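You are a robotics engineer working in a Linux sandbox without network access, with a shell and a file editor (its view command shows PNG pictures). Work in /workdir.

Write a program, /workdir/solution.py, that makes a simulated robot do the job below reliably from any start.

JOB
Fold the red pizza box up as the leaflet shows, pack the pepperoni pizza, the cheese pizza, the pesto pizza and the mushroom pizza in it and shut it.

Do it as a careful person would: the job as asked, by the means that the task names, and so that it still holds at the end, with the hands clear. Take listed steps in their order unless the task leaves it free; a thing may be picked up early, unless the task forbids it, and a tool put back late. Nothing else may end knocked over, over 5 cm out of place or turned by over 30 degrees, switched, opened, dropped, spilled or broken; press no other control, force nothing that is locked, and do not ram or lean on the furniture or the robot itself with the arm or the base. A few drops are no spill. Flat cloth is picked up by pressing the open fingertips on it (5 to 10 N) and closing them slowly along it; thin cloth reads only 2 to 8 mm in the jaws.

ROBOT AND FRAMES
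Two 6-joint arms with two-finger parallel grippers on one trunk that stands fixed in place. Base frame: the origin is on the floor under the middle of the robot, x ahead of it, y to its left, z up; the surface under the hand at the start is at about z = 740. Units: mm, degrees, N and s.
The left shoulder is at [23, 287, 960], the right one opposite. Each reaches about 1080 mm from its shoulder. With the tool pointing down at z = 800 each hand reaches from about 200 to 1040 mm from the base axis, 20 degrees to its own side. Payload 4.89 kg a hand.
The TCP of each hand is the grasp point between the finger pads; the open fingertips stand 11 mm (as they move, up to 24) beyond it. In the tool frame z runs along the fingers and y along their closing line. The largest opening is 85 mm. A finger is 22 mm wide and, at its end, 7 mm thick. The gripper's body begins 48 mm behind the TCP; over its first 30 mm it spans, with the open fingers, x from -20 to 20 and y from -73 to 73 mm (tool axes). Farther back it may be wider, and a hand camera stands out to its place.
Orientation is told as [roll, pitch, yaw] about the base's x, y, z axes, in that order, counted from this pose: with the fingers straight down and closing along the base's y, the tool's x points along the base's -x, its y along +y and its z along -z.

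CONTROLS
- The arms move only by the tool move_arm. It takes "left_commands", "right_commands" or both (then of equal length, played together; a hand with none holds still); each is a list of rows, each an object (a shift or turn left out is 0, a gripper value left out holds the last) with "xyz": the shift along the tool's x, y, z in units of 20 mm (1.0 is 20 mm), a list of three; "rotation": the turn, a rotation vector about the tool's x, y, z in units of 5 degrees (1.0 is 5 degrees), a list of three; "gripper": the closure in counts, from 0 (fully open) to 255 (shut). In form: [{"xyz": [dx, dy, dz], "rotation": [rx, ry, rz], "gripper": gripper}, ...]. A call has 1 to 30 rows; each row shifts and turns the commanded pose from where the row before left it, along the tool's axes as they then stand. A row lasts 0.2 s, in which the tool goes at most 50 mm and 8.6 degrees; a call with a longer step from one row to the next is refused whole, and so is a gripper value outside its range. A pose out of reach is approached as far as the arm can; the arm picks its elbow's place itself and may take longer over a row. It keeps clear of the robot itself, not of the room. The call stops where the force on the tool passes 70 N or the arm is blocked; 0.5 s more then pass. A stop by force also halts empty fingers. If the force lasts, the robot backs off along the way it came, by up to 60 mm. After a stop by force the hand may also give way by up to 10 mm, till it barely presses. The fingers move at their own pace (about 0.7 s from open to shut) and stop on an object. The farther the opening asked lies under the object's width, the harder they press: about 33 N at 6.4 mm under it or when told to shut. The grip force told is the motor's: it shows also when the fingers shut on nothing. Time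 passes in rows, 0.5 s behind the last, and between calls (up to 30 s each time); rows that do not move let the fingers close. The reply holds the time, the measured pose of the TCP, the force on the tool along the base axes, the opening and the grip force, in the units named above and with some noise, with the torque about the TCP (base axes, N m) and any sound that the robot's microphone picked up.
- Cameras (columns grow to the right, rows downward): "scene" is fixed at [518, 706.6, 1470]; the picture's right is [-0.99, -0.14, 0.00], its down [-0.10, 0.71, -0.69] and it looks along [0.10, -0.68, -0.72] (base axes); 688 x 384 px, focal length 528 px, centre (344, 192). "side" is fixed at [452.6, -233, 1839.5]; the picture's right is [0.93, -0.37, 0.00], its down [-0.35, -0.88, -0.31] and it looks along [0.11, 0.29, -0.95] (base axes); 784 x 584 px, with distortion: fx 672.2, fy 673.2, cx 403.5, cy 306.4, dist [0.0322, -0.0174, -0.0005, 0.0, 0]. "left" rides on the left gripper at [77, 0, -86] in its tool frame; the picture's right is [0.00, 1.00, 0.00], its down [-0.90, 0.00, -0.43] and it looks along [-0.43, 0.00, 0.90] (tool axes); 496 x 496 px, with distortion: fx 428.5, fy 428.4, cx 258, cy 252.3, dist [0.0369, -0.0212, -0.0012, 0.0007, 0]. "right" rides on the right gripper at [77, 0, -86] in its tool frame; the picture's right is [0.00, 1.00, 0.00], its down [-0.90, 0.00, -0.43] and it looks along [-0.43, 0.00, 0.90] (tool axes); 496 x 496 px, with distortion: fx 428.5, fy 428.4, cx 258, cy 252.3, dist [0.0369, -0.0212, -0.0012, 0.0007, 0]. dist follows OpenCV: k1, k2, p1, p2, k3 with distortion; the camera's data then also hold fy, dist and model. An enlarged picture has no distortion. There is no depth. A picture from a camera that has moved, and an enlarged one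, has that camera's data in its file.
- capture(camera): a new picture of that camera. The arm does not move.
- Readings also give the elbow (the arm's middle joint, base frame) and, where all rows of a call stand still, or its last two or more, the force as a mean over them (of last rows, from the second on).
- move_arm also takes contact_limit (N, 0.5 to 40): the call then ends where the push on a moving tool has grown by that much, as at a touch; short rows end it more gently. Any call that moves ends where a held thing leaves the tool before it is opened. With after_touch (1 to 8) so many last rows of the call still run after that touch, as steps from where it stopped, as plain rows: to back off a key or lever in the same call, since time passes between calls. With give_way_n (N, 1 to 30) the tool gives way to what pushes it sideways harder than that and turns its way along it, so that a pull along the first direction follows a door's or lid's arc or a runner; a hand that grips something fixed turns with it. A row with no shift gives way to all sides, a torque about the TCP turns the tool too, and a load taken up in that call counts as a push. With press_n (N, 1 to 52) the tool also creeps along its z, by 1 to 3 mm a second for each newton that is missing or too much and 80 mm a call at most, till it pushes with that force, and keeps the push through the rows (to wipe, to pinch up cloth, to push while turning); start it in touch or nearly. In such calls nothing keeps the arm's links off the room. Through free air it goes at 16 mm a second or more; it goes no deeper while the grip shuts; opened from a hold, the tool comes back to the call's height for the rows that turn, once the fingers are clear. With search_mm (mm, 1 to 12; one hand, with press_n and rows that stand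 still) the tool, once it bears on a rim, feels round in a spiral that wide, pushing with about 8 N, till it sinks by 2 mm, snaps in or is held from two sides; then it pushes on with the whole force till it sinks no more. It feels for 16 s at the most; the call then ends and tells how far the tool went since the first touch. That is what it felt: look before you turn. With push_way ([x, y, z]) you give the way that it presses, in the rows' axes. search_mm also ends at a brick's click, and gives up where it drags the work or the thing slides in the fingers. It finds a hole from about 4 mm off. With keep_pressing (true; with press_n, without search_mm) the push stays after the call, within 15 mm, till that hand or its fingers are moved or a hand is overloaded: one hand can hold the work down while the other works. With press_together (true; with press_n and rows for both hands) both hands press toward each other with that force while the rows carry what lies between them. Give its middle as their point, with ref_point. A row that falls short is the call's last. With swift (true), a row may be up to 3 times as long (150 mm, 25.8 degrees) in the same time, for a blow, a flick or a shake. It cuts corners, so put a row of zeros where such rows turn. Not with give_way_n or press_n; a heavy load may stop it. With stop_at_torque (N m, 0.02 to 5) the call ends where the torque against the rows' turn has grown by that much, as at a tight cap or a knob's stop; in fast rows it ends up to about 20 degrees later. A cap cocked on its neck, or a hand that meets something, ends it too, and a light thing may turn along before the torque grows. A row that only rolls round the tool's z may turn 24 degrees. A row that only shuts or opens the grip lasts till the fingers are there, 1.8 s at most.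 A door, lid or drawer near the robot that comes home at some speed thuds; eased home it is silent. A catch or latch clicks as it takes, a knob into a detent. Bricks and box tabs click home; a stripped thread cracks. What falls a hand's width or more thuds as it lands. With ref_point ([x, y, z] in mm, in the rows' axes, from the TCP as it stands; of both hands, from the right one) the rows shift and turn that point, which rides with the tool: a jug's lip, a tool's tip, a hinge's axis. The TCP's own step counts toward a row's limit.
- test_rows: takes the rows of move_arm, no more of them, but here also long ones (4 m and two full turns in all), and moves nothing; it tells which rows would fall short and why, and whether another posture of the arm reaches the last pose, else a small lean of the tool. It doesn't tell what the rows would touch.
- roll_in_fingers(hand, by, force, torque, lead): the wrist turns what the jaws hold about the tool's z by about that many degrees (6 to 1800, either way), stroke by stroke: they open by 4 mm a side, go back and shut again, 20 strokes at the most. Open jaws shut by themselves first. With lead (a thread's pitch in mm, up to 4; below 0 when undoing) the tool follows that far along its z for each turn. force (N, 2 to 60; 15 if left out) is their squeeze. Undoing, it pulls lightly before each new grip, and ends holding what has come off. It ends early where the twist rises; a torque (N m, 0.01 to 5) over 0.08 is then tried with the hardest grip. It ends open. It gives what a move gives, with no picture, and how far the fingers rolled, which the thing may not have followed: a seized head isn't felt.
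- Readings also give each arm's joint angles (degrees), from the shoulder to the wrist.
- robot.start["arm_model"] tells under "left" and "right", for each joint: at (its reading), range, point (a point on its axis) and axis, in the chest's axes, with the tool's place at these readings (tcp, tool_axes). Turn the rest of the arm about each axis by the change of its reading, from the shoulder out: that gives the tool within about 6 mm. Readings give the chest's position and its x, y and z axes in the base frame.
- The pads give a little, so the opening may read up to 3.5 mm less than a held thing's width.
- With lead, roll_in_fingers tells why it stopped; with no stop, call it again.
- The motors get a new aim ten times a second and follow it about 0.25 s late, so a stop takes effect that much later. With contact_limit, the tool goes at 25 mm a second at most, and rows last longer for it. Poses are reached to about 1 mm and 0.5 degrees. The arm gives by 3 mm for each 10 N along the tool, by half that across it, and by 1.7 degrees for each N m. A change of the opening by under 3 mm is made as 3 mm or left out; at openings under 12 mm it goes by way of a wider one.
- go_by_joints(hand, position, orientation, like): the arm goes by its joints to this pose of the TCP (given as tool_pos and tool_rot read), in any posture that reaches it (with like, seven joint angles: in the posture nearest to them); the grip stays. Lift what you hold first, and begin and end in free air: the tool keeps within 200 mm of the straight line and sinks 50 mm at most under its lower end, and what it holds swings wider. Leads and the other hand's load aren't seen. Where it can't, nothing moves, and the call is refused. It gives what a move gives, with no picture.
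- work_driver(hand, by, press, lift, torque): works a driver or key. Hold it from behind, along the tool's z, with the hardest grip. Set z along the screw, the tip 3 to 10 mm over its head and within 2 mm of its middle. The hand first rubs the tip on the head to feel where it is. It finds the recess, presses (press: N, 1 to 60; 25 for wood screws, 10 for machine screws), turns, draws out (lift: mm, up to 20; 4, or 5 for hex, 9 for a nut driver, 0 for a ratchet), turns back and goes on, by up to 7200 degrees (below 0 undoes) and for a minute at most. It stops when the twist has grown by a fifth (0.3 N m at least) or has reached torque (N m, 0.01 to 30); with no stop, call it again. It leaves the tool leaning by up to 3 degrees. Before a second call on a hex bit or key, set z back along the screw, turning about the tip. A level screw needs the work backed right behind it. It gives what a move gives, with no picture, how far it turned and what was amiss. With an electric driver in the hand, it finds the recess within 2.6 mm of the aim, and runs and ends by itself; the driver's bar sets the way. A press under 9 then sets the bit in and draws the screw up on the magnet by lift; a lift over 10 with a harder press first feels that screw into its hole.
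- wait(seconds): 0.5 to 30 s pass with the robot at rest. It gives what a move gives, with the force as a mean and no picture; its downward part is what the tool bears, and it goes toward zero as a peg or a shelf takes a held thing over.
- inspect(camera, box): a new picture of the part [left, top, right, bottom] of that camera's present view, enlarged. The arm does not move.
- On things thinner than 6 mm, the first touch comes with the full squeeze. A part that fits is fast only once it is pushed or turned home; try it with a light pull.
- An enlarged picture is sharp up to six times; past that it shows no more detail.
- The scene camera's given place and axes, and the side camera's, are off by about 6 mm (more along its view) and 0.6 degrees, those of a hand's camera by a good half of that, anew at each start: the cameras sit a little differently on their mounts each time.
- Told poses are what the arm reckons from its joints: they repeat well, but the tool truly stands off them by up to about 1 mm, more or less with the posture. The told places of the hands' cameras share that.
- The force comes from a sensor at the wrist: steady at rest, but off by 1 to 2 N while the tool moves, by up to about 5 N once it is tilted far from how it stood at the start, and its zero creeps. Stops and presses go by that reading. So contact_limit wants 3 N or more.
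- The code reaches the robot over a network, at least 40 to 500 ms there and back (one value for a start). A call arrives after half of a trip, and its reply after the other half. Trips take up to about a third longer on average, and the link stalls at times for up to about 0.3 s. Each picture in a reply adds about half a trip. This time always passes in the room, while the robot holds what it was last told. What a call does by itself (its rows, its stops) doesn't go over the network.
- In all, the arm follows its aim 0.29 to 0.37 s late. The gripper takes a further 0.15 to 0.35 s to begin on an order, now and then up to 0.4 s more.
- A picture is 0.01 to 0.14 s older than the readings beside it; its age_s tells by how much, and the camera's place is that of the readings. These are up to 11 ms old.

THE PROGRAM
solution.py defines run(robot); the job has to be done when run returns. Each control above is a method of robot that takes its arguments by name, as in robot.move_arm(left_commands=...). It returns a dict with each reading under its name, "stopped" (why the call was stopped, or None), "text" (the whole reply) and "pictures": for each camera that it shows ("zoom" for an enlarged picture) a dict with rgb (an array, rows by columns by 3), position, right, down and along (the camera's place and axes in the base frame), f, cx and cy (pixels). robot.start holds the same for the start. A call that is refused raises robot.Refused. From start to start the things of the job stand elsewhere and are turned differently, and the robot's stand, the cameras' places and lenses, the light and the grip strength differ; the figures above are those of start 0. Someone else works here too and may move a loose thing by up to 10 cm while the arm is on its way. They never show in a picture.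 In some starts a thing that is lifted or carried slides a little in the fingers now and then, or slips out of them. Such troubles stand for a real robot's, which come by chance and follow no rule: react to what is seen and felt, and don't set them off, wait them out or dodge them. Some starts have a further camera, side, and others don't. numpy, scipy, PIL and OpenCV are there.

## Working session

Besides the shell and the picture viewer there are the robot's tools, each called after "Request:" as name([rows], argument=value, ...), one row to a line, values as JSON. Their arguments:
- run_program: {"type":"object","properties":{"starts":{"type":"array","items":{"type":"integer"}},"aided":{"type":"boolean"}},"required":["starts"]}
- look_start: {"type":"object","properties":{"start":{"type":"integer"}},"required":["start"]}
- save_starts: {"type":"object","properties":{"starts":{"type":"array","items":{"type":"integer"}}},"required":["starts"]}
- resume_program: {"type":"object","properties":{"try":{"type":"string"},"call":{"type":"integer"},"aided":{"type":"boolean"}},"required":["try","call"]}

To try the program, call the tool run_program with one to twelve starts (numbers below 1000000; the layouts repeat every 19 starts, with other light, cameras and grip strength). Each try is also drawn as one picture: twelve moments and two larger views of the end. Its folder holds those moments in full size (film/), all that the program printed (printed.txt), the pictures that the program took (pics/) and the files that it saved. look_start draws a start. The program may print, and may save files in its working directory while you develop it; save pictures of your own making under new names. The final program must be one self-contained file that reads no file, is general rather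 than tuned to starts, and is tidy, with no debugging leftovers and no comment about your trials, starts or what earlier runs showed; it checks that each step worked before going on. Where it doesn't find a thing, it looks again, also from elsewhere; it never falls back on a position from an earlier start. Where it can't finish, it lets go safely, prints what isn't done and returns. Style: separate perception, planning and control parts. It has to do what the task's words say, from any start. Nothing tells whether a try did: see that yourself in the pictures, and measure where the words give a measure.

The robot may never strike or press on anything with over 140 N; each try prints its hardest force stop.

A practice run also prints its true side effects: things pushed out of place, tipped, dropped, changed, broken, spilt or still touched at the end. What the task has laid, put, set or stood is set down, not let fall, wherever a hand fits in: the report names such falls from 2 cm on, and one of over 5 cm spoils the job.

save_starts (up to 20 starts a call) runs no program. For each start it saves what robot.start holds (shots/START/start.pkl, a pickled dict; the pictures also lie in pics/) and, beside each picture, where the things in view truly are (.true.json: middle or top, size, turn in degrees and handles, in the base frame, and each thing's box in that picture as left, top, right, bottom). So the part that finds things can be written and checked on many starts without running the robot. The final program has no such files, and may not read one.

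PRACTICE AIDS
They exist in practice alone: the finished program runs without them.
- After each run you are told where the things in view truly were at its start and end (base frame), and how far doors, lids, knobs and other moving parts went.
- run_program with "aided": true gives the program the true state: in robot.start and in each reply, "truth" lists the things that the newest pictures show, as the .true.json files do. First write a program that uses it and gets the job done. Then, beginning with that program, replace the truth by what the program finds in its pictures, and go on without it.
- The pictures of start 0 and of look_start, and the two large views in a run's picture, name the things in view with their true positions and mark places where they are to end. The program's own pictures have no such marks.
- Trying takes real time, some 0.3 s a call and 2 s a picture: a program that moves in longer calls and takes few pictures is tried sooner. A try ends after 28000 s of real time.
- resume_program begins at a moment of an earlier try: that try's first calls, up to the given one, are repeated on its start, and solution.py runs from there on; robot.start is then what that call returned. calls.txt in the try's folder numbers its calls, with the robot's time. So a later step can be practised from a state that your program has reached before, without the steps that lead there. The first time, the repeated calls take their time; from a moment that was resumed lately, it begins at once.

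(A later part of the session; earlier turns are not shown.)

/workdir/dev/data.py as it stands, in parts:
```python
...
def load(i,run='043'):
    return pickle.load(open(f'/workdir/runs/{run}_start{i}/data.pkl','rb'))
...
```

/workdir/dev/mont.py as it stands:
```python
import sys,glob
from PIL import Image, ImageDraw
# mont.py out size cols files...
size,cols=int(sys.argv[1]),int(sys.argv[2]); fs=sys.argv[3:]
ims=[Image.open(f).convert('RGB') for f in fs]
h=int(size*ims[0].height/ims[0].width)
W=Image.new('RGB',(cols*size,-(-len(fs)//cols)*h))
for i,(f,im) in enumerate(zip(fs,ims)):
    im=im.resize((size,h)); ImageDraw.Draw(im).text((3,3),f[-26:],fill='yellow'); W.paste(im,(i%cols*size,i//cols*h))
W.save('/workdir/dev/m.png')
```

```bash
cd /workdir && sed -n 420,600p src/60_job.py; cat build.sh; cat sum.sh; cat dev/wrap.py; ls shots | head -30; cat dev/data.py
```

```text
        return False

    def holds_pizza(self):
        self.carrying = abs(self.arms.opening("right") - PIZZA_WIDTH) < 2.0
        return self.carrying

    def leave_pizza(self, opening=FREE_OPENING):
        self.arms.grip("right", opening)
        self.carrying = False
        self.arms.nudge("right", 70.0 * Z, 15.0)

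    def carry(self, name, path):
        """Follows path for as long as the pizza stays in the fingers; tells whether it did."""
        for pose in path:
            self.arms.move("right", [pose], settle=0)
            self.pizzas[name] = pose.pos
            if not self.holds_pizza():
                self.arms.nudge("right", 70.0 * Z, 20.0)
                return False
        return True

    def lower(self, top, yaw):
        """Lowers the held pizza until it rests; tells whether that is with its top near top."""
        arms = self.arms
        if arms.touch("right", pizza_pose(top, yaw, GRIP_DEPTH), step=3.0):
            return False
        for _ in range(TRIES):
            arms.touch("right", pizza_pose(top, yaw, -2.5))
            if arms.pose("right").pos[2] < pizza_pose(top, yaw, 2.0).pos[2]:
                break
        return True

    def pack_pizza(self, name):
        """Takes the pizza to its place in the box until it is seen to lie there."""
        failed = []
        for _ in range(3 * TRIES):
            self.look("right", 20, [], 420.0)
            place = self.frame.to_base((*PLACES[name], CARD + PIZZA_HEIGHT))
            view, top = self.find_pizza(name)
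            if np.linalg.norm((top - place)[:2]) < 6.0:
                return
            top, yaw = self.plan_pick(name, view, top, failed)
            if not self.pick(top, yaw):
                failed.append(yaw)
                continue
            path = carry_path(self.frame, top, yaw, place)
            if not self.carry(name, path):
                continue
            if not self.lower(place, self.frame.yaw + 45.0):
                if not self.carry(name, path[::-1]):
                    continue
                self.lower(top, yaw)
            self.leave_pizza()
        raise Trouble("the %s pizza could not be packed" % name)

    def pack(self):
        self.park("left")
        self.unpin("right")
        for name in PLACES:
            self.pack_pizza(name)
        _, found = self.sight_pizzas(self.frame.origin, 260.0, 130.0)
        for name in PLACES:
            if name not in found or not self.in_box(found[name], 20.0):
                self.pack_pizza(name)

    # ---- shutting ---------------------------------------------------------------------

    def swing_lid_over(self):
        """The right hand holds the front wall down while the left one pushes the lid over."""
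        arms, frame = self.arms, self.frame
        arms.move("right", [front_hold_pose(frame, y, z) for y, z in ((-130, 160), (-110, 110), (-87.8, 52))])
        arms.zero_force("right")
        if not arms.touch("right", front_hold_pose(frame, -87.8, 35), 4.0):
            raise Trouble("the front wall was not felt")
        arms.bear("right", 12.0 * Z)
        behind = lid_push_pose(frame, 30, 148)
        arms.move("left", [self.behind_lid(0), behind._replace(pos=behind.pos + frame.axes @ vec(0, 70, 40)), behind]
                  + [lid_push_pose(frame, a, np.interp(a, (95, 145), (148, 85))) for a in sweep(30, 150, 5)])
        arms.unload("right")

    def tuck_flap(self):
        """The right hand takes the lid over and tucks its flap in; the left one backs the box."""
        arms, frame = self.arms, self.frame
        arms.move("right", [front_hold_pose(frame, -135, 110), front_hold_pose(frame, -125, 170)]
                  + [lid_press_pose(frame, gap, 128, 85, off=off) for gap, off in ((30, 50), (30, 5), (24, 0))])
        arms.move("left", [lid_push_pose(frame, 150, 85, 30), back_stop_pose(frame, 110, 80),
                           back_stop_pose(frame, 100, 33)])
        arms.move("right", [lid_press_pose(frame, gap, 128, 85) for gap in (19, 14)])
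        arms.move("left", [back_stop_pose(frame, 88.3, 33)], step=5.0)
        arms.move("right", [lid_press_pose(frame, 14, 128, opening, 5) for opening in (75, 66, 58, 58, 58)]
                  + [flap_tuck_pose(frame, 14, 56)])
        arms.move("right", [flap_tuck_pose(frame, 14, a, 0.13 * (a - 56)) for a in sweep(56, 100, 5)])
        arms.move("right", [flap_tuck_pose(frame, gap, 100, 6.0) for gap in sweep(14, 8, 1)])
        arms.move("left", [back_stop_pose(frame, 92, 33)], step=2.0)
        arms.move("right", [flap_tuck_pose(frame, 8, 100), flap_tuck_pose(frame, 8, 85),
                            lid_press_pose(frame, 8, 135, 64, 0)])

    def press_lid_home(self):
        arms, frame = self.arms, self.frame
        for gap in (5, 2, 0, -1):
            arms.move("right", [lid_press_pose(frame, gap, 135, 64, -6)])
        arms.wait(3.0)
        arms.move("right", [lid_press_pose(frame, 0, 135, 64, -6, off) for off in (10, 120)])
        arms.move("left", [back_stop_pose(frame, 100, 33), back_stop_pose(frame, 150, 150)])
        self.park("left")

    def shut(self):
        for _ in range(TRIES):
            self.look("right", 20, [], 420.0)
            self.swing_lid_over()
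            self.tuck_flap()
            self.press_lid_home()
            self.box.bends.update(dict.fromkeys(["back wall", "lid", "flap", *WINGS], 90.0))
            self.arms.wait(5.0)
            self.look("right", 0, ["back wall", "lid"], 380.0, -20.0, guesses=OPEN_LIDS)
            if self.box.bends["back wall"] + self.box.bends["lid"] > 176.0:
                return
        raise Trouble("the lid does not stay shut")

    def steps(self):
        return [("laying the box ready", self.lay_ready),
                ("folding the sides", self.fold_sides),
                ("folding the back ears", self.fold_back_ears),
                ("folding the front ears", self.fold_front_ears),
                ("rolling the front wall", self.roll_front_wall),
                ("locking the front wall", self.lock_front_wall),
                ("raising the back wall", self.raise_back_wall),
                ("folding the lid's wings", self.fold_wings),
                ("folding the lid's flap", self.fold_flap),
                ("packing the pizzas", self.pack),
                ("shutting the lid", self.shut)]

    def let_go(self):
        """Leaves the work as it stands and takes both hands clear."""
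        for hand in HANDS:
            try:
                if hand in self.pins:
                    self.unpin(hand)
                if hand == "right" and self.carrying:
                    pose = self.arms.aim[hand]
                    self.arms.touch(hand, pose._replace(pos=vec(*pose.pos[:2], self.table + 22.0)))
                    self.leave_pizza()
                pose = self.arms.aim[hand]
                clear = Pose(vec(*pose.pos[:2], max(pose.pos[2], self.table + 300.0)), pose.rot)
                self.arms.move(hand, [within_reach(hand, clear)], step=20.0)
            except (Trouble, self.arms.robot.Refused) as trouble:
                print("The %s hand could not be taken clear: %s." % (hand, trouble))


def run(robot):
    job = Job(robot)
    steps = job.steps()
    for index, (_, step) in enumerate(steps):
        try:
            step()
        except (Trouble, robot.Refused) as trouble:
            print("Not done: %s; %s." % (", ".join(name for name, _ in steps[index:]), trouble))
            break
    else:
        print("The box is folded, packed and shut.")
    job.let_go()
#!/bin/bash
# build.sh final | build.sh FIRST LAST [STATE]
cd /workdir
python3 - "$@" <<'PY'
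import glob,sys
s='\n\n'.join(open(f).read() for f in sorted(glob.glob('src/*.py')))
if sys.argv[1]!='final':
    s+='\nFIRST,LAST,STATE,FINE=%s,%s,%r,%r\n'%(sys.argv[1],sys.argv[2],(sys.argv+[''])[3],(sys.argv+['',''])[4])+open('dev/wrap.py').read()
compile(s,'solution.py','exec'); open('solution.py','w').write(s)
PY
#!/bin/bash
# sum.sh RUNPREFIX : last steps of each start
for d in /workdir/runs/$1_*; do echo "== $(basename $d)"; grep -E "70 N|reach|blocked|left the tool" $d/log.txt | cut -c1-90; grep -E "^STEP" $d/log.txt | tail -${2:-1} | sed "s/'//g; s/ 740\. *\]/]/; s/STEP \([0-9]*\) .* call/\1/" | cut -c1-230; tail -3 $d/printed.txt | cut -c1-300; done; date


# ---------------- development wrapper ----------------
import pickle, sys, time as _time
np.set_printoptions(precision=1, suppress=True, linewidth=220)
LOG = open('log.txt', 'w')
def log(*a): print(*a, file=LOG, flush=True)
TR = {}; FRESH = set(); NCALL = [0]; SHOWN = {}
SHORT = lambda n: ''.join(w[0] for w in n.split()) if ' ' in n else n
def tframe():
    t = TR.get('red pizza box')
    if not t: return None
    L = {'left side': (-81.5, 0), 'right side': (81.5, 0), 'back wall': (0, 86.6), 'front wall': (0, -86.6)}
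    A = [(0, 0)]; B = [t['centre'][:2]]
    for n, p in L.items():
        if 'red pizza box ' + n in FRESH: A.append(p); B.append(TR['red pizza box ' + n]['pivot'][:2])
    A = np.array(A, float); B = np.array(B, float); y = t['yaw']
    if len(A) > 2:
        a = A - A.mean(0); c = B - B.mean(0)
        y += np.clip(wrap(np.degrees(np.arctan2((a[:, 0] * c[:, 1] - a[:, 1] * c[:, 0]).sum(), (a * c).sum())) - y), -.5, .5)
    return Frame([*(B - A @ turn(Z, y)[:2, :2].T).mean(0), 740], y)
def tbends(): return {n[14:].replace('lid ', '').replace('lid', 'lid'): t['now'] for n, t in TR.items() if 'now' in t and n in FRESH}
class Spy:
    def __init__(s, r): s.r = r; s.Refused = r.Refused; s.start = r.start; s.take(r.start)
    def take(s, r):
        if r.get('truth'):
            FRESH.clear()
            for t in r['truth']: TR[t['name']] = t; FRESH.add(t['name'])
        return r
    def __getattr__(s, k):
        def f(**kw):
            NCALL[0] += 1; r = s.take(getattr(s.r, k)(**kw))
            for l in r['text'].split('\n'):
                if 'heard' in l or 'stopped' in l or 'reach' in l or 'keep' in l and 'clear' in l: log('   #', l[:170])
            return r
        return f
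def held(arms, f):
    if f.f_code.co_name not in ('carry', 'lower', 'touch', 'pick'): return ()
    P = [(np.linalg.norm(d), n[:3], d) for n, t in TR.items() if n.endswith(' pizza') and n in FRESH for d in [np.array(t['centre']) - arms.pose('right').pos]]
    return min(P, key=lambda p: p[0])[1:] if P and min(p[0] for p in P) < 80 else ()
_run0 = Arms._run
def _run(self, paths, *a, **kw):
    if a: return _run0(self, paths, *a, **kw)
    f = sys._getframe(1)
    while f.f_code.co_name in ('move', 'move_together', 'nudge', 'go', 'grip', '_run'): f = f.f_back
    if f.f_code.co_name in FINE.split(',') and len(paths) == 1 and len(list(paths.values())[0]) > 1:
        (h, P), = paths.items()
        for p in P:
            r = _run(self, {h: [p]}, **kw)
            if r: break
        return r
    r = _run0(self, paths, **kw); F = tframe() or (JOB[0].box.frame if JOB[0].box else None)
    if F and f.f_code.co_name not in ('view', 'park', 'survey', 'bear', 'pin', 'unpin', 'unload', 'let_go'):
        b = tbends(); ch = {SHORT(n): round(v) for n, v in b.items() if abs(v - SHOWN.get(n, 0)) > 1.5}; SHOWN.update({n: v for n, v in b.items() if SHORT(n) in ch})
        j = JOB[0].box.frame
        log('  ', NCALL[0], f.f_code.co_name, *[x for h in paths for x in (h[0], F.to_local(self.point(h, fingertip())), self.force(h) @ F.axes, self.opening(h), self.reading[h + '_grasp_force'])], ch or '', *held(self, f), 'box', j.to_local(F.origin)[:2], round(wrap(F.yaw - j.yaw), 1))
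    return r
Arms._run = _run
_fit0 = fit_box
def fit_box(views, box, creases=(), loose=True, **kw):
    fit = _fit0(views, box, creases, loose, **kw); F = tframe(); b = tbends()
    log(' FIT', sys._getframe(1).f_code.co_name, 'err', *((F.to_local(fit.box.frame.origin)[:2], round(wrap(fit.box.frame.yaw - F.yaw), 1)) if F else (fit.box.frame.origin, fit.box.frame.yaw)), {SHORT(n): (round(float(fit.box.bends[n]), 1), b.get(n)) for n in creases} or '', 'sp', fit.spread, fit.support, fit.seat if kw else '')
    return fit
JOB = [None]
_steps0 = Job.steps
def steps(self):
    JOB[0] = self; out = []
    for i, (name, fn) in enumerate(_steps0(self)):
        if not FIRST <= i <= LAST: continue
        def g(name=name, fn=fn, i=i):
            F = tframe(); log('STEP', i, name, 'call', NCALL[0], 't', self.arms.reading['t'], *((F.origin, round(F.yaw, 1)) if F else ()), {SHORT(n[14:].replace('lid ', '')): round(t['now']) for n, t in TR.items() if abs(t.get('now', 0)) > 1})
            pickle.dump(({k: v for k, v in vars(self).items() if k not in ('arms', 'box', 'views')}, self.box and (self.frame.origin, self.frame.yaw, self.box.bends), {h: tuple(p) for h, p in self.arms.aim.items()}, self.arms.unloaded, NCALL[0]), open('state%d.pkl' % i, 'wb'))
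            fn()
            if i == LAST: g(name='end', fn=lambda: None, i=i + 1)
        out.append((name, g))
    if FIRST:
        d, b, aim, self.arms.unloaded, n = pickle.load(open('/workdir/runs/%s/state%d.pkl' % (STATE, FIRST), 'rb')); NCALL[0] += n
        vars(self).update(d); self.box = Box(Frame(b[0], b[1]), b[2]); self.arms.aim = {h: Pose(*p) for h, p in aim.items()}
    return out
Job.steps = steps
_main = run
def run(robot):
    spy = Spy(robot)
    if 'left_tool_pos' not in robot.start: spy.start = spy.wait(seconds=0.5)
    _main(spy)
0
1
10
11
12
13
14
15
16
17
18
2
3
4
5
6
7
8
9
import pickle,glob,numpy as np,sys,types
np.set_printoptions(precision=2,suppress=True,linewidth=200)
def load(i,run='043'):
    return pickle.load(open(f'/workdir/runs/{run}_start{i}/data.pkl','rb'))
S=types.ModuleType('S')
exec(compile('\n\n'.join(open(f).read() for f in sorted(glob.glob('/workdir/src/[1-5]*.py'))),'S','exec'),S.__dict__)
def truth(d):
    tr={}
    for v in [d['start']]+d['views']:
        for t in v['truth']: tr[t['name']]=t
    return tr
def trueframe(tr):
    L={'left side':(-81.5,0),'right side':(81.5,0),'back wall':(0,86.6),'front wall':(0,-86.6),'lid':(0,127.5),'lid flap':(0,290.5),'wall top':(0,-127.5),'inner wall':(0,-134.6)}
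    A=[(0,0)];B=[tr['red pizza box']['centre'][:2]]
    for n,p in L.items():
        n='red pizza box '+n
        if n in tr: A.append(p); B.append(tr[n]['pivot'][:2])
    A=np.array(A,float);B=np.array(B,float); a=A-A.mean(0);c=B-B.mean(0)
    y=np.degrees(np.arctan2((a[:,0]*c[:,1]-a[:,1]*c[:,0]).sum(),(a*c).sum()))
    return S.Frame([*(B-A@S.turn(S.Z,y)[:2,:2].T).mean(0),740],y)
```

```bash
cd /workdir && ls runs | tail -30; ls runs/043_start0 | head; ls shots/8 shots/8/pics; python3 - <<'E'
import json,glob
for i in range(19):
    tr={}
    for f in glob.glob(f'shots/{i}/pics/*.true.json'):
        d=json.load(open(f))
        for t in (d if isinstance(d,list) else d.get('things',d.get('truth'))): tr[t['name']]=t
    b=tr['red pizza box']
    print(i,b['centre'],b['yaw'],[(n,[round(x) for x in t.get('centre',t.get('top'))[:2]]) for n,t in tr.items() if 'pizza' not in n])
E
```

```text
047_start0
048_start0
049_start0
050_start0
051_start0
052_start0
053_start0
054_start0
055_start1
055_start2
055_start3
055_start4
055_start5
055_start6
056_start2
056_start5
057_start2
058_start2
059_start1
059_start2
059_start3
059_start4
059_start5
059_start6
060_start1
060_start2
060_start5
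060_start6
060_start7
060_start8
calls.txt
data.pkl
film
film.png
pics
printed.txt
solution.py
shots/8:
pics
start.pkl

shots/8/pics:
000_left.json
000_left.png
000_left.true.json
000_right.json
000_right.png
000_right.true.json
000_scene.json
000_scene.png
000_scene.true.json
000_side.json
000_side.png
000_side.true.json
0 [496.0, 100.0, 741.0] -105.0 []
1 [525.0, 74.0, 741.0] -31.0 []
2 [475.0, -31.0, 741.0] -51.0 []
3 [708.0, 80.0, 741.0] -15.0 []
4 [659.0, 80.0, 741.0] -84.0 []
5 [417.0, 113.0, 741.0] -33.0 []
6 [708.0, 99.0, 741.0] 46.0 []
7 [419.0, 130.0, 741.0] -28.0 []
8 [462.0, -62.0, 741.0] -90.0 []
9 [433.0, 140.0, 741.0] -92.0 []
10 [591.0, 55.0, 741.0] -1.0 []
11 [436.0, 72.0, 741.0] -39.0 []
12 [542.0, 33.0, 741.0] -84.0 []
13 [598.0, 55.0, 741.0] -18.0 []
14 [427.0, -2.0, 741.0] -107.0 []
15 [541.0, -13.0, 741.0] 40.0 []
16 [653.0, -82.0, 741.0] -94.0 []
17 [720.0, -18.0, 741.0] 30.0 []
18 [593.0, -28.0, 741.0] -29.0 []
```

```bash
cd /workdir && ls runs | grep 043; cat > dev/t_chart.py <<'E'
import sys; sys.path.insert(0,'dev')
from data import *
import cv2
ims=[]
for i in map(int,sys.argv[1:]):
    d=load(i)
    print(i,d.keys(),len(d['views']),[list(v.keys()) for v in d['views'][:1]])
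    break
E
python3 dev/t_chart.py 8; ls dev
```

```text
043_start0
043_start1
043_start2
043_start3
043_start4
043_start5
043_start6
043_start7
043_start8
043_start9
8 dict_keys(['start', 'views']) 13 [['tag', 'cam', 'pic', 'truth', 'pose', 'j']]
collect.py
data.py
e1.py
e10.py
e11.py
e12.py
e13.py
e14.py
e15.py
e16.py
e17.py
e18.py
e19.py
e2.py
e20.py
e21.py
e22.py
e23.py
e24.py
e3.py
e4.py
e5.py
e6.py
e7.py
e8.py
e9.py
ed.py
exp_slide.py
lib0.py
m.png
m1.py
m2.py
mont.py
outl.py
showgrip.py
t_chart.py
t_grip.py
t_shut.py
topviews.py
wrap.py
```

```bash
cd /workdir && python3 dev/mont.py 600 3 shots/8/pics/000_scene.png shots/9/pics/000_scene.png shots/14/pics/000_scene.png shots/5/pics/000_scene.png shots/7/pics/000_scene.png shots/11/pics/000_scene.png
```

```text
(no output)
```

View /workdir/dev/m.png

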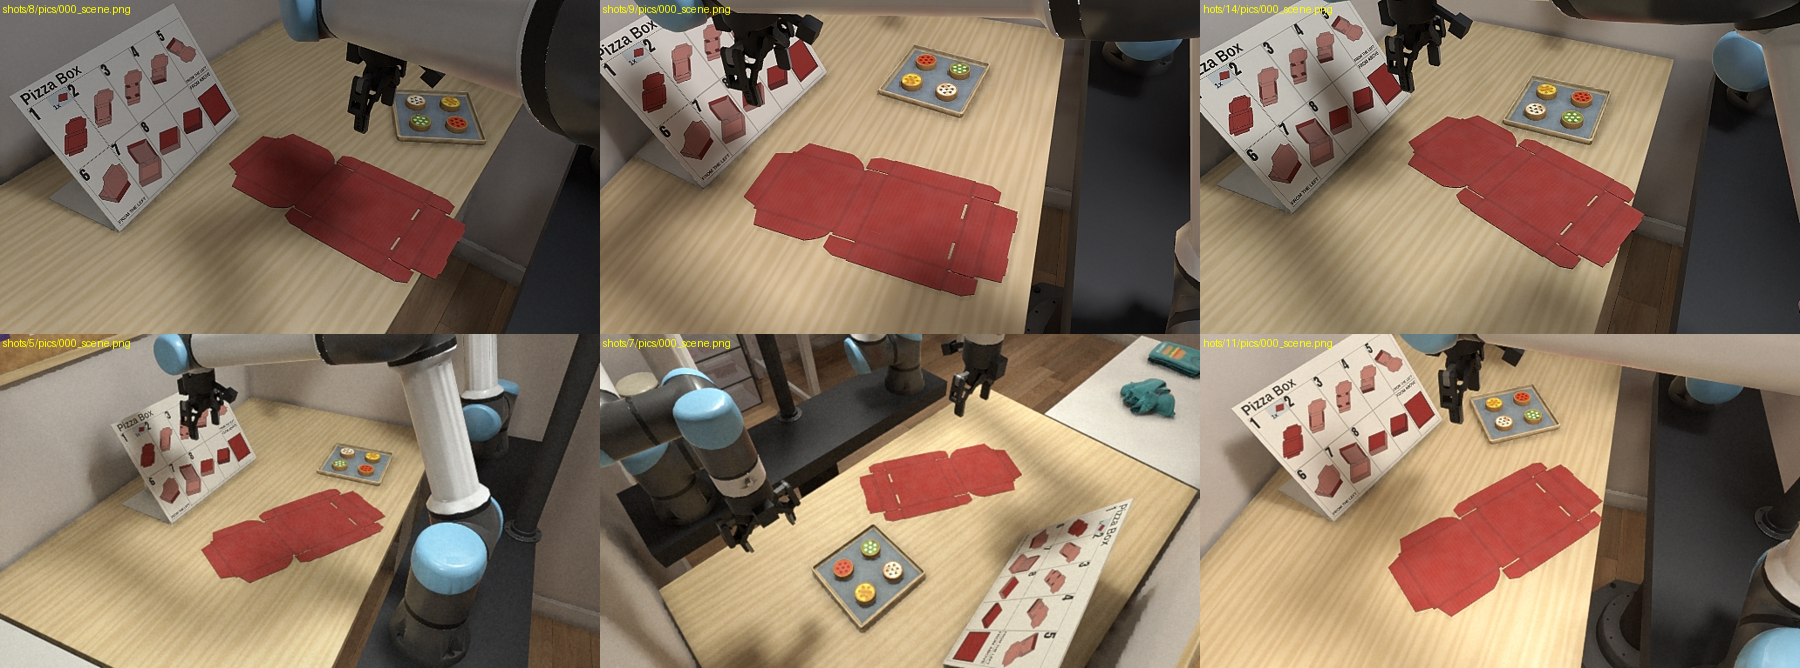

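```bash
cd /workdir && cat dev/exp_slide.py | head -80; grep -l -i "slide\|drag" runs/*/solution.py | head -20; cat dev/collect.py | head -60
```

```text
def slide(self, route):
    arms, start, grip = self.arms, self.frame, plan_cage(route)
    VAR = {'tilt': np.eye(3)}
    def pose(frame, hand, out, up):
        p = cage_pose(frame, hand, grip, out, up); tip = p.pos + p.rot @ fingertip(); rot = p.rot @ VAR['tilt']
        return Pose(tip - rot @ fingertip(), rot, SHUT)
    def go(frames, out, up, **o):
        return _run0(arms, {h: [pose(f, h, out, up) for f in frames] for h in HANDS}, **o)
    for hand in HANDS:
        arms.move(hand, [within_reach(hand, cage_pose(start, hand, grip, 1, 200)), cage_pose(start, hand, grip, 1, 60)])
    go([start], 1, 12)
    for hand in HANDS: arms.touch(hand, cage_pose(start, hand, grip, 1, -8))
    go([start], 0, 0, step=4.0)
    full = [start] + route
    i = 0
    for name, up, tilt, speed in (('press2', 0, 0, 2.0), ('press3', 0, 0, 3.0), ('press4', 0, 0, 4.5)):
        VAR['tilt'] = turn(vec(.7071, .7071, 0), tilt); n = 0
        for rep in range(4):
            seq = list(range(0, 37, 6))[1:] if rep % 2 == 0 else list(range(30, -1, -6))
            for j in seq:
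                for _ in range(5):
                    st = go(full[i:j + 1] if j >= i else full[j:i + 1][::-1], 0, up, step=speed, settle=0)
                    if not st: break
                    n += 1; log('   STOP', name, rep, j, st[:40])
                    F = tframe(); i = min(range(37), key=lambda k: np.linalg.norm(full[k].to_base((0, -140, 0)) - F.to_base((0, -140, 0))) + np.linalg.norm(full[k].origin - F.origin))
                i = j
            F = tframe()
            log(name, rep, n, *[x for h in HANDS for x in (F.to_local(arms.point(h, fingertip())), arms.force(h))], full[i].to_local(F.origin)[:2], round(wrap(F.yaw - full[i].yaw), 1))
    raise Trouble('end of experiment')
Job.slide = slide

_run1 = _run0
def _run2(self, paths, **kw):
    r = _run1(self, paths, **kw)
    for h in paths:
        p, a = self.pose(h), self.aim[h]
        log('      dev', h, p.pos - a.pos, np.round(Rotation.from_matrix(p.rot @ a.rot.T).as_rotvec(degrees=True), 2).tolist())
    return r
Arms._run = _run2
runs/038_start3/solution.py
runs/039_start3/solution.py
runs/040_start3/solution.py
runs/041_start3/solution.py
runs/042_start3/solution.py
runs/045_start0/solution.py
runs/046_start0/solution.py
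runs/047_start0/solution.py
runs/048_start0/solution.py
runs/049_start0/solution.py
runs/050_start0/solution.py
runs/051_start0/solution.py
runs/052_start0/solution.py
runs/055_start1/solution.py
runs/055_start2/solution.py
runs/055_start3/solution.py
runs/055_start4/solution.py
runs/055_start5/solution.py
runs/055_start6/solution.py
runs/056_start2/solution.py
import pickle
def run(robot):
    a=Arms(robot); out={'start':{k:v for k,v in robot.start.items()},'views':[]}
    tr={t['name']:t for t in robot.start['truth']}
    def shot(tag,cam):
        r=robot.capture(camera=cam); p=r['pictures'][cam]
        for t in r.get('truth',[]): tr[t['name']]=t
        out['views'].append(dict(tag=tag,cam=cam,pic=p,truth=r.get('truth'),pose={h:tuple(a.pose(h)[:2]) for h in HANDS},j={h:a.reading[h+'_joint angles'] for h in HANDS}))
    def mv(paths):
        r=a.move_together(paths)
        if r: print('STOP',r,[l for l in a.reading['text'].split('\n') if 'reach' in l or 'stopped' in l])
    mv({'left':[camera_pose(vec(560,130,740),600,0,15,85)],'right':[camera_pose(vec(560,-260,740),600,0,15,85)]})
    shot('survey','left'); shot('survey','right'); shot('survey','scene')
    t=tr['red pizza box']; F=Frame([*t['centre'][:2],740],t['yaw']); T=F.to_base([0,70,0])
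    park={'left':Pose(vec(480,450,1100),DOWN),'right':Pose(vec(480,-330,1100),DOWN)}
    for h,o in(('left','right'),('right','left')):
        mv({o:[park[o]]})
        for yaw,tilt,D in((-70,0,450),(0,25,380),(70,0,450),(0,-8,480)):
            mv({h:[camera_pose(T,D,yaw,tilt)]}); shot('cal',h)
    t=tr['pizza project tray']; T=vec(*t['centre'][:2],755)
    mv({'right':[camera_pose(T,380,0,15)]}); shot('tray','right')
    T=vec(*tr['mushroom pizza']['centre']); mv({'right':[Pose(T+[0,0,90],turn(Z,45)@DOWN,68)]}); shot('hover','right')
    pickle.dump(out,open('data.pkl','wb'))
```

```bash
cd /workdir && for r in 038 039 040 041 042; do echo "=== $r"; grep -n -i -A14 "def .*slide\|def .*drag\|def run" runs/${r}_start3/solution.py | tail -32 | cut -c1-220; tail -12 runs/${r}_start3/printed.txt | cut -c1-200; done 2>&1 | head -190
```

```text
=== 038
285:def drag(b,dx,dyaw,h='right'):
286-    p,R=b.at((0,-83,22),R0)
287-    b.go(h,[(p+[0,0,120],R,gr(40)),(p,R)]+H+[(None,None,255)]+H+H+H)
288-    Q=rz(dyaw); q=b.C+dx+Q@(p-b.C)
289-    b.go(h,[(q,Q@R,255,15)]+H+[(None,None,gr(40))]+H+H+[(q+[0,0,120],None)])
290:def run(robot):
291-    b=Rob(robot); b.frame(); b.watch=['back wall','lid','flap']
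292-    b.go('left',[b.at((-100,350,260),rx(-45)@R0)])
293-    release(b,'right',y=-60); b.go('right',[b.at((0,-150,200),R0)]); b.cap('scene','e'); b.frame()
294-    drag(b,np.array([-150,-30,0]),15); b.cap('scene','e'); b.frame(); log(b.C,b.yaw)
295-    hold(b,'right',35,y=-40)
296-    b.go('left',[b.at((100,320,260),rx(-45)@R0)]); b.cap('scene','e'); b.frame()
297-    wing1(b,1); wing2(b,1,W=14); b.cap('scene','e1')
298-    b.go('left',[b.at((0,340,260),rx(-45)@R0)]); b.cap('left','l1'); log(b.ang())
299-    flap1(b); flap2(b); b.cap('scene','e2'); b.cap('left','l2'); log(b.ang())
=== 039
285:def drag(b,dx,dyaw,h='right'):
286-    p,R=b.at((0,-83,22),R0)
287-    b.go(h,[(p+[0,0,120],R,gr(40)),(p,R)]+H+[(None,None,255)]+H+H+H)
288-    Q=rz(dyaw); q=b.C+dx+Q@(p-b.C)
289-    b.go(h,[(q,Q@R,255,15)]+H+[(None,None,gr(40))]+H+H+[(q+[0,0,120],None)])
290:def run(robot):
291-    b=Rob(robot); b.cap('scene','e'); b.frame(); b.watch=['back wall','lid','flap']
292-    flap1(b); flap2(b); b.cap('scene','e2'); b.cap('left','l2'); log(b.ang())
=== 040
285:def drag(b,dx,dyaw,h='right'):
286-    p,R=b.at((0,-83,22),R0)
287-    b.go(h,[(p+[0,0,120],R,gr(40)),(p,R)]+H+[(None,None,255)]+H+H+H)
288-    Q=rz(dyaw); q=b.C+dx+Q@(p-b.C)
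289-    b.go(h,[(q,Q@R,255,15)]+H+[(None,None,gr(40))]+H+H+[(q+[0,0,120],None)])
290-def fronthold(b,h='right',F=15):
291-    R=rx(45)@rz(90)@R0
292-    k=R.T@np.array([0,1,1.])/2**.5*7+[0,0,24]
293-    P=lambda y,z: b.at((0,y,z),R,k)
294-    b.go(h,[(*P(-110,110),255),P(-87.8,52)]+H); F0[h]=b.force(h)
295-    b.go(h,[P(-87.8,35)],contact_limit=4); b.st('touch',h,k)
296-    b.go(h,[(b.cmd[h][0]-give(b,h)@[0,0,F-3],None)]+H+H); b.st('load',h,k)
297-    Q=b.cmd[h][1]; b.go(h,H+H,press_n=F,keep_pressing=True,push_way=(Q.T@[0,0,-1.]).tolist()); b.st('kept',h,k)
298-def shut(b,h='left',s=148):
299-    R=rx(-45)@rz(-90)@R0
--
312:def run(robot):
313-    b=Rob(robot); b.cap('scene','e'); b.frame(); b.watch=['back wall','lid','flap']
314-    release(b,'right',y=-40); fronthold(b); b.cap('side','s'); b.frame(); shut(b)
315-    b.cap('scene','e2'); b.cap('left','l2'); log(b.ang())
=== 041
285:def drag(b,dx,dyaw,h='right'):
286-    p,R=b.at((0,-83,22),R0)
287-    b.go(h,[(p+[0,0,120],R,gr(40)),(p,R)]+H+[(None,None,255)]+H+H+H)
288-    Q=rz(dyaw); q=b.C+dx+Q@(p-b.C)
289-    b.go(h,[(q,Q@R,255,15)]+H+[(None,None,gr(40))]+H+H+[(q+[0,0,120],None)])
290-def fronthold(b,h='right',F=15):
291-    R=rx(45)@rz(90)@R0
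292-    k=R.T@np.array([0,1,1.])/2**.5*7+[0,0,24]
293-    P=lambda y,z: b.at((0,y,z),R,k)
294-    b.go(h,[(*P(-110,110),255),P(-87.8,52)]+H); F0[h]=b.force(h)
295-    b.go(h,[P(-87.8,35)],contact_limit=4); b.st('touch',h,k)
296-    b.go(h,[(b.cmd[h][0]-give(b,h)@[0,0,F-3],None)]+H+H); b.st('load',h,k)
297-    Q=b.cmd[h][1]; b.go(h,H+H,press_n=F,keep_pressing=True,push_way=(Q.T@[0,0,-1.]).tolist()); b.st('kept',h,k)
298-def shut(b,h='left',s=148):
299-    R=rx(-45)@rz(-90)@R0
--
323:def run(robot):
324-    b=Rob(robot); b.cap('scene','e'); b.frame(); b.watch=['back wall','lid','flap']
325-    b.go('left',[b.at((0,330,280),rx(-30)@R0)])
326-    release(b,'right',y=-40); b.cap('side','s'); b.frame(); log(b.fresh)
327-    for n,sp,W in (('pepperoni',(31,33),50.5),('cheese',(-31,33),49),('pesto',(31,-29),47),('mushroom',(-31,-29),49)):
328-        pack(b,n+' pizza',sp,W=W)
329-    b.go('right',[b.at((-40,-150,250),R0)]); b.cap('right','r'); b.cap('side','s')
=== 042
285:def drag(b,dx,dyaw,h='right'):
286-    p,R=b.at((0,-83,22),R0)
287-    b.go(h,[(p+[0,0,120],R,gr(40)),(p,R)]+H+[(None,None,255)]+H+H+H)
288-    Q=rz(dyaw); q=b.C+dx+Q@(p-b.C)
289-    b.go(h,[(q,Q@R,255,15)]+H+[(None,None,gr(40))]+H+H+[(q+[0,0,120],None)])
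290-def fronthold(b,h='right',F=15):
291-    R=rx(18)@rz(90)@R0
292-    k=np.array([0,0,24.])
293-    P=lambda y,z: b.at((0,y,z),R,k)
294-    b.go(h,[(*P(-110,110),255),P(-87.8,52)]+H); F0[h]=b.force(h)
295-    b.go(h,[P(-87.8,35)],contact_limit=4); b.st('touch',h,k)
296-    b.go(h,[(b.cmd[h][0]-give(b,h)@[0,0,F-3],None)]+H+H); b.st('load',h,k)
297-    Q=b.cmd[h][1]; b.go(h,H+H,press_n=F,keep_pressing=True,push_way=(Q.T@[0,0,-1.]).tolist()); b.st('kept',h,k)
298-def shut(b,h='left',s=148):
299-    R=rx(-45)@rz(-90)@R0
--
365:def run(robot):
366-    b=Rob(robot); b.frame(); b.watch=['back wall','lid','flap']
367-    fronthold(b,F=12); b.cap('scene','e'); b.frame(); close(b)
368-    b.cap('scene','e2'); b.cap('left','l2'); log(b.ang())
```

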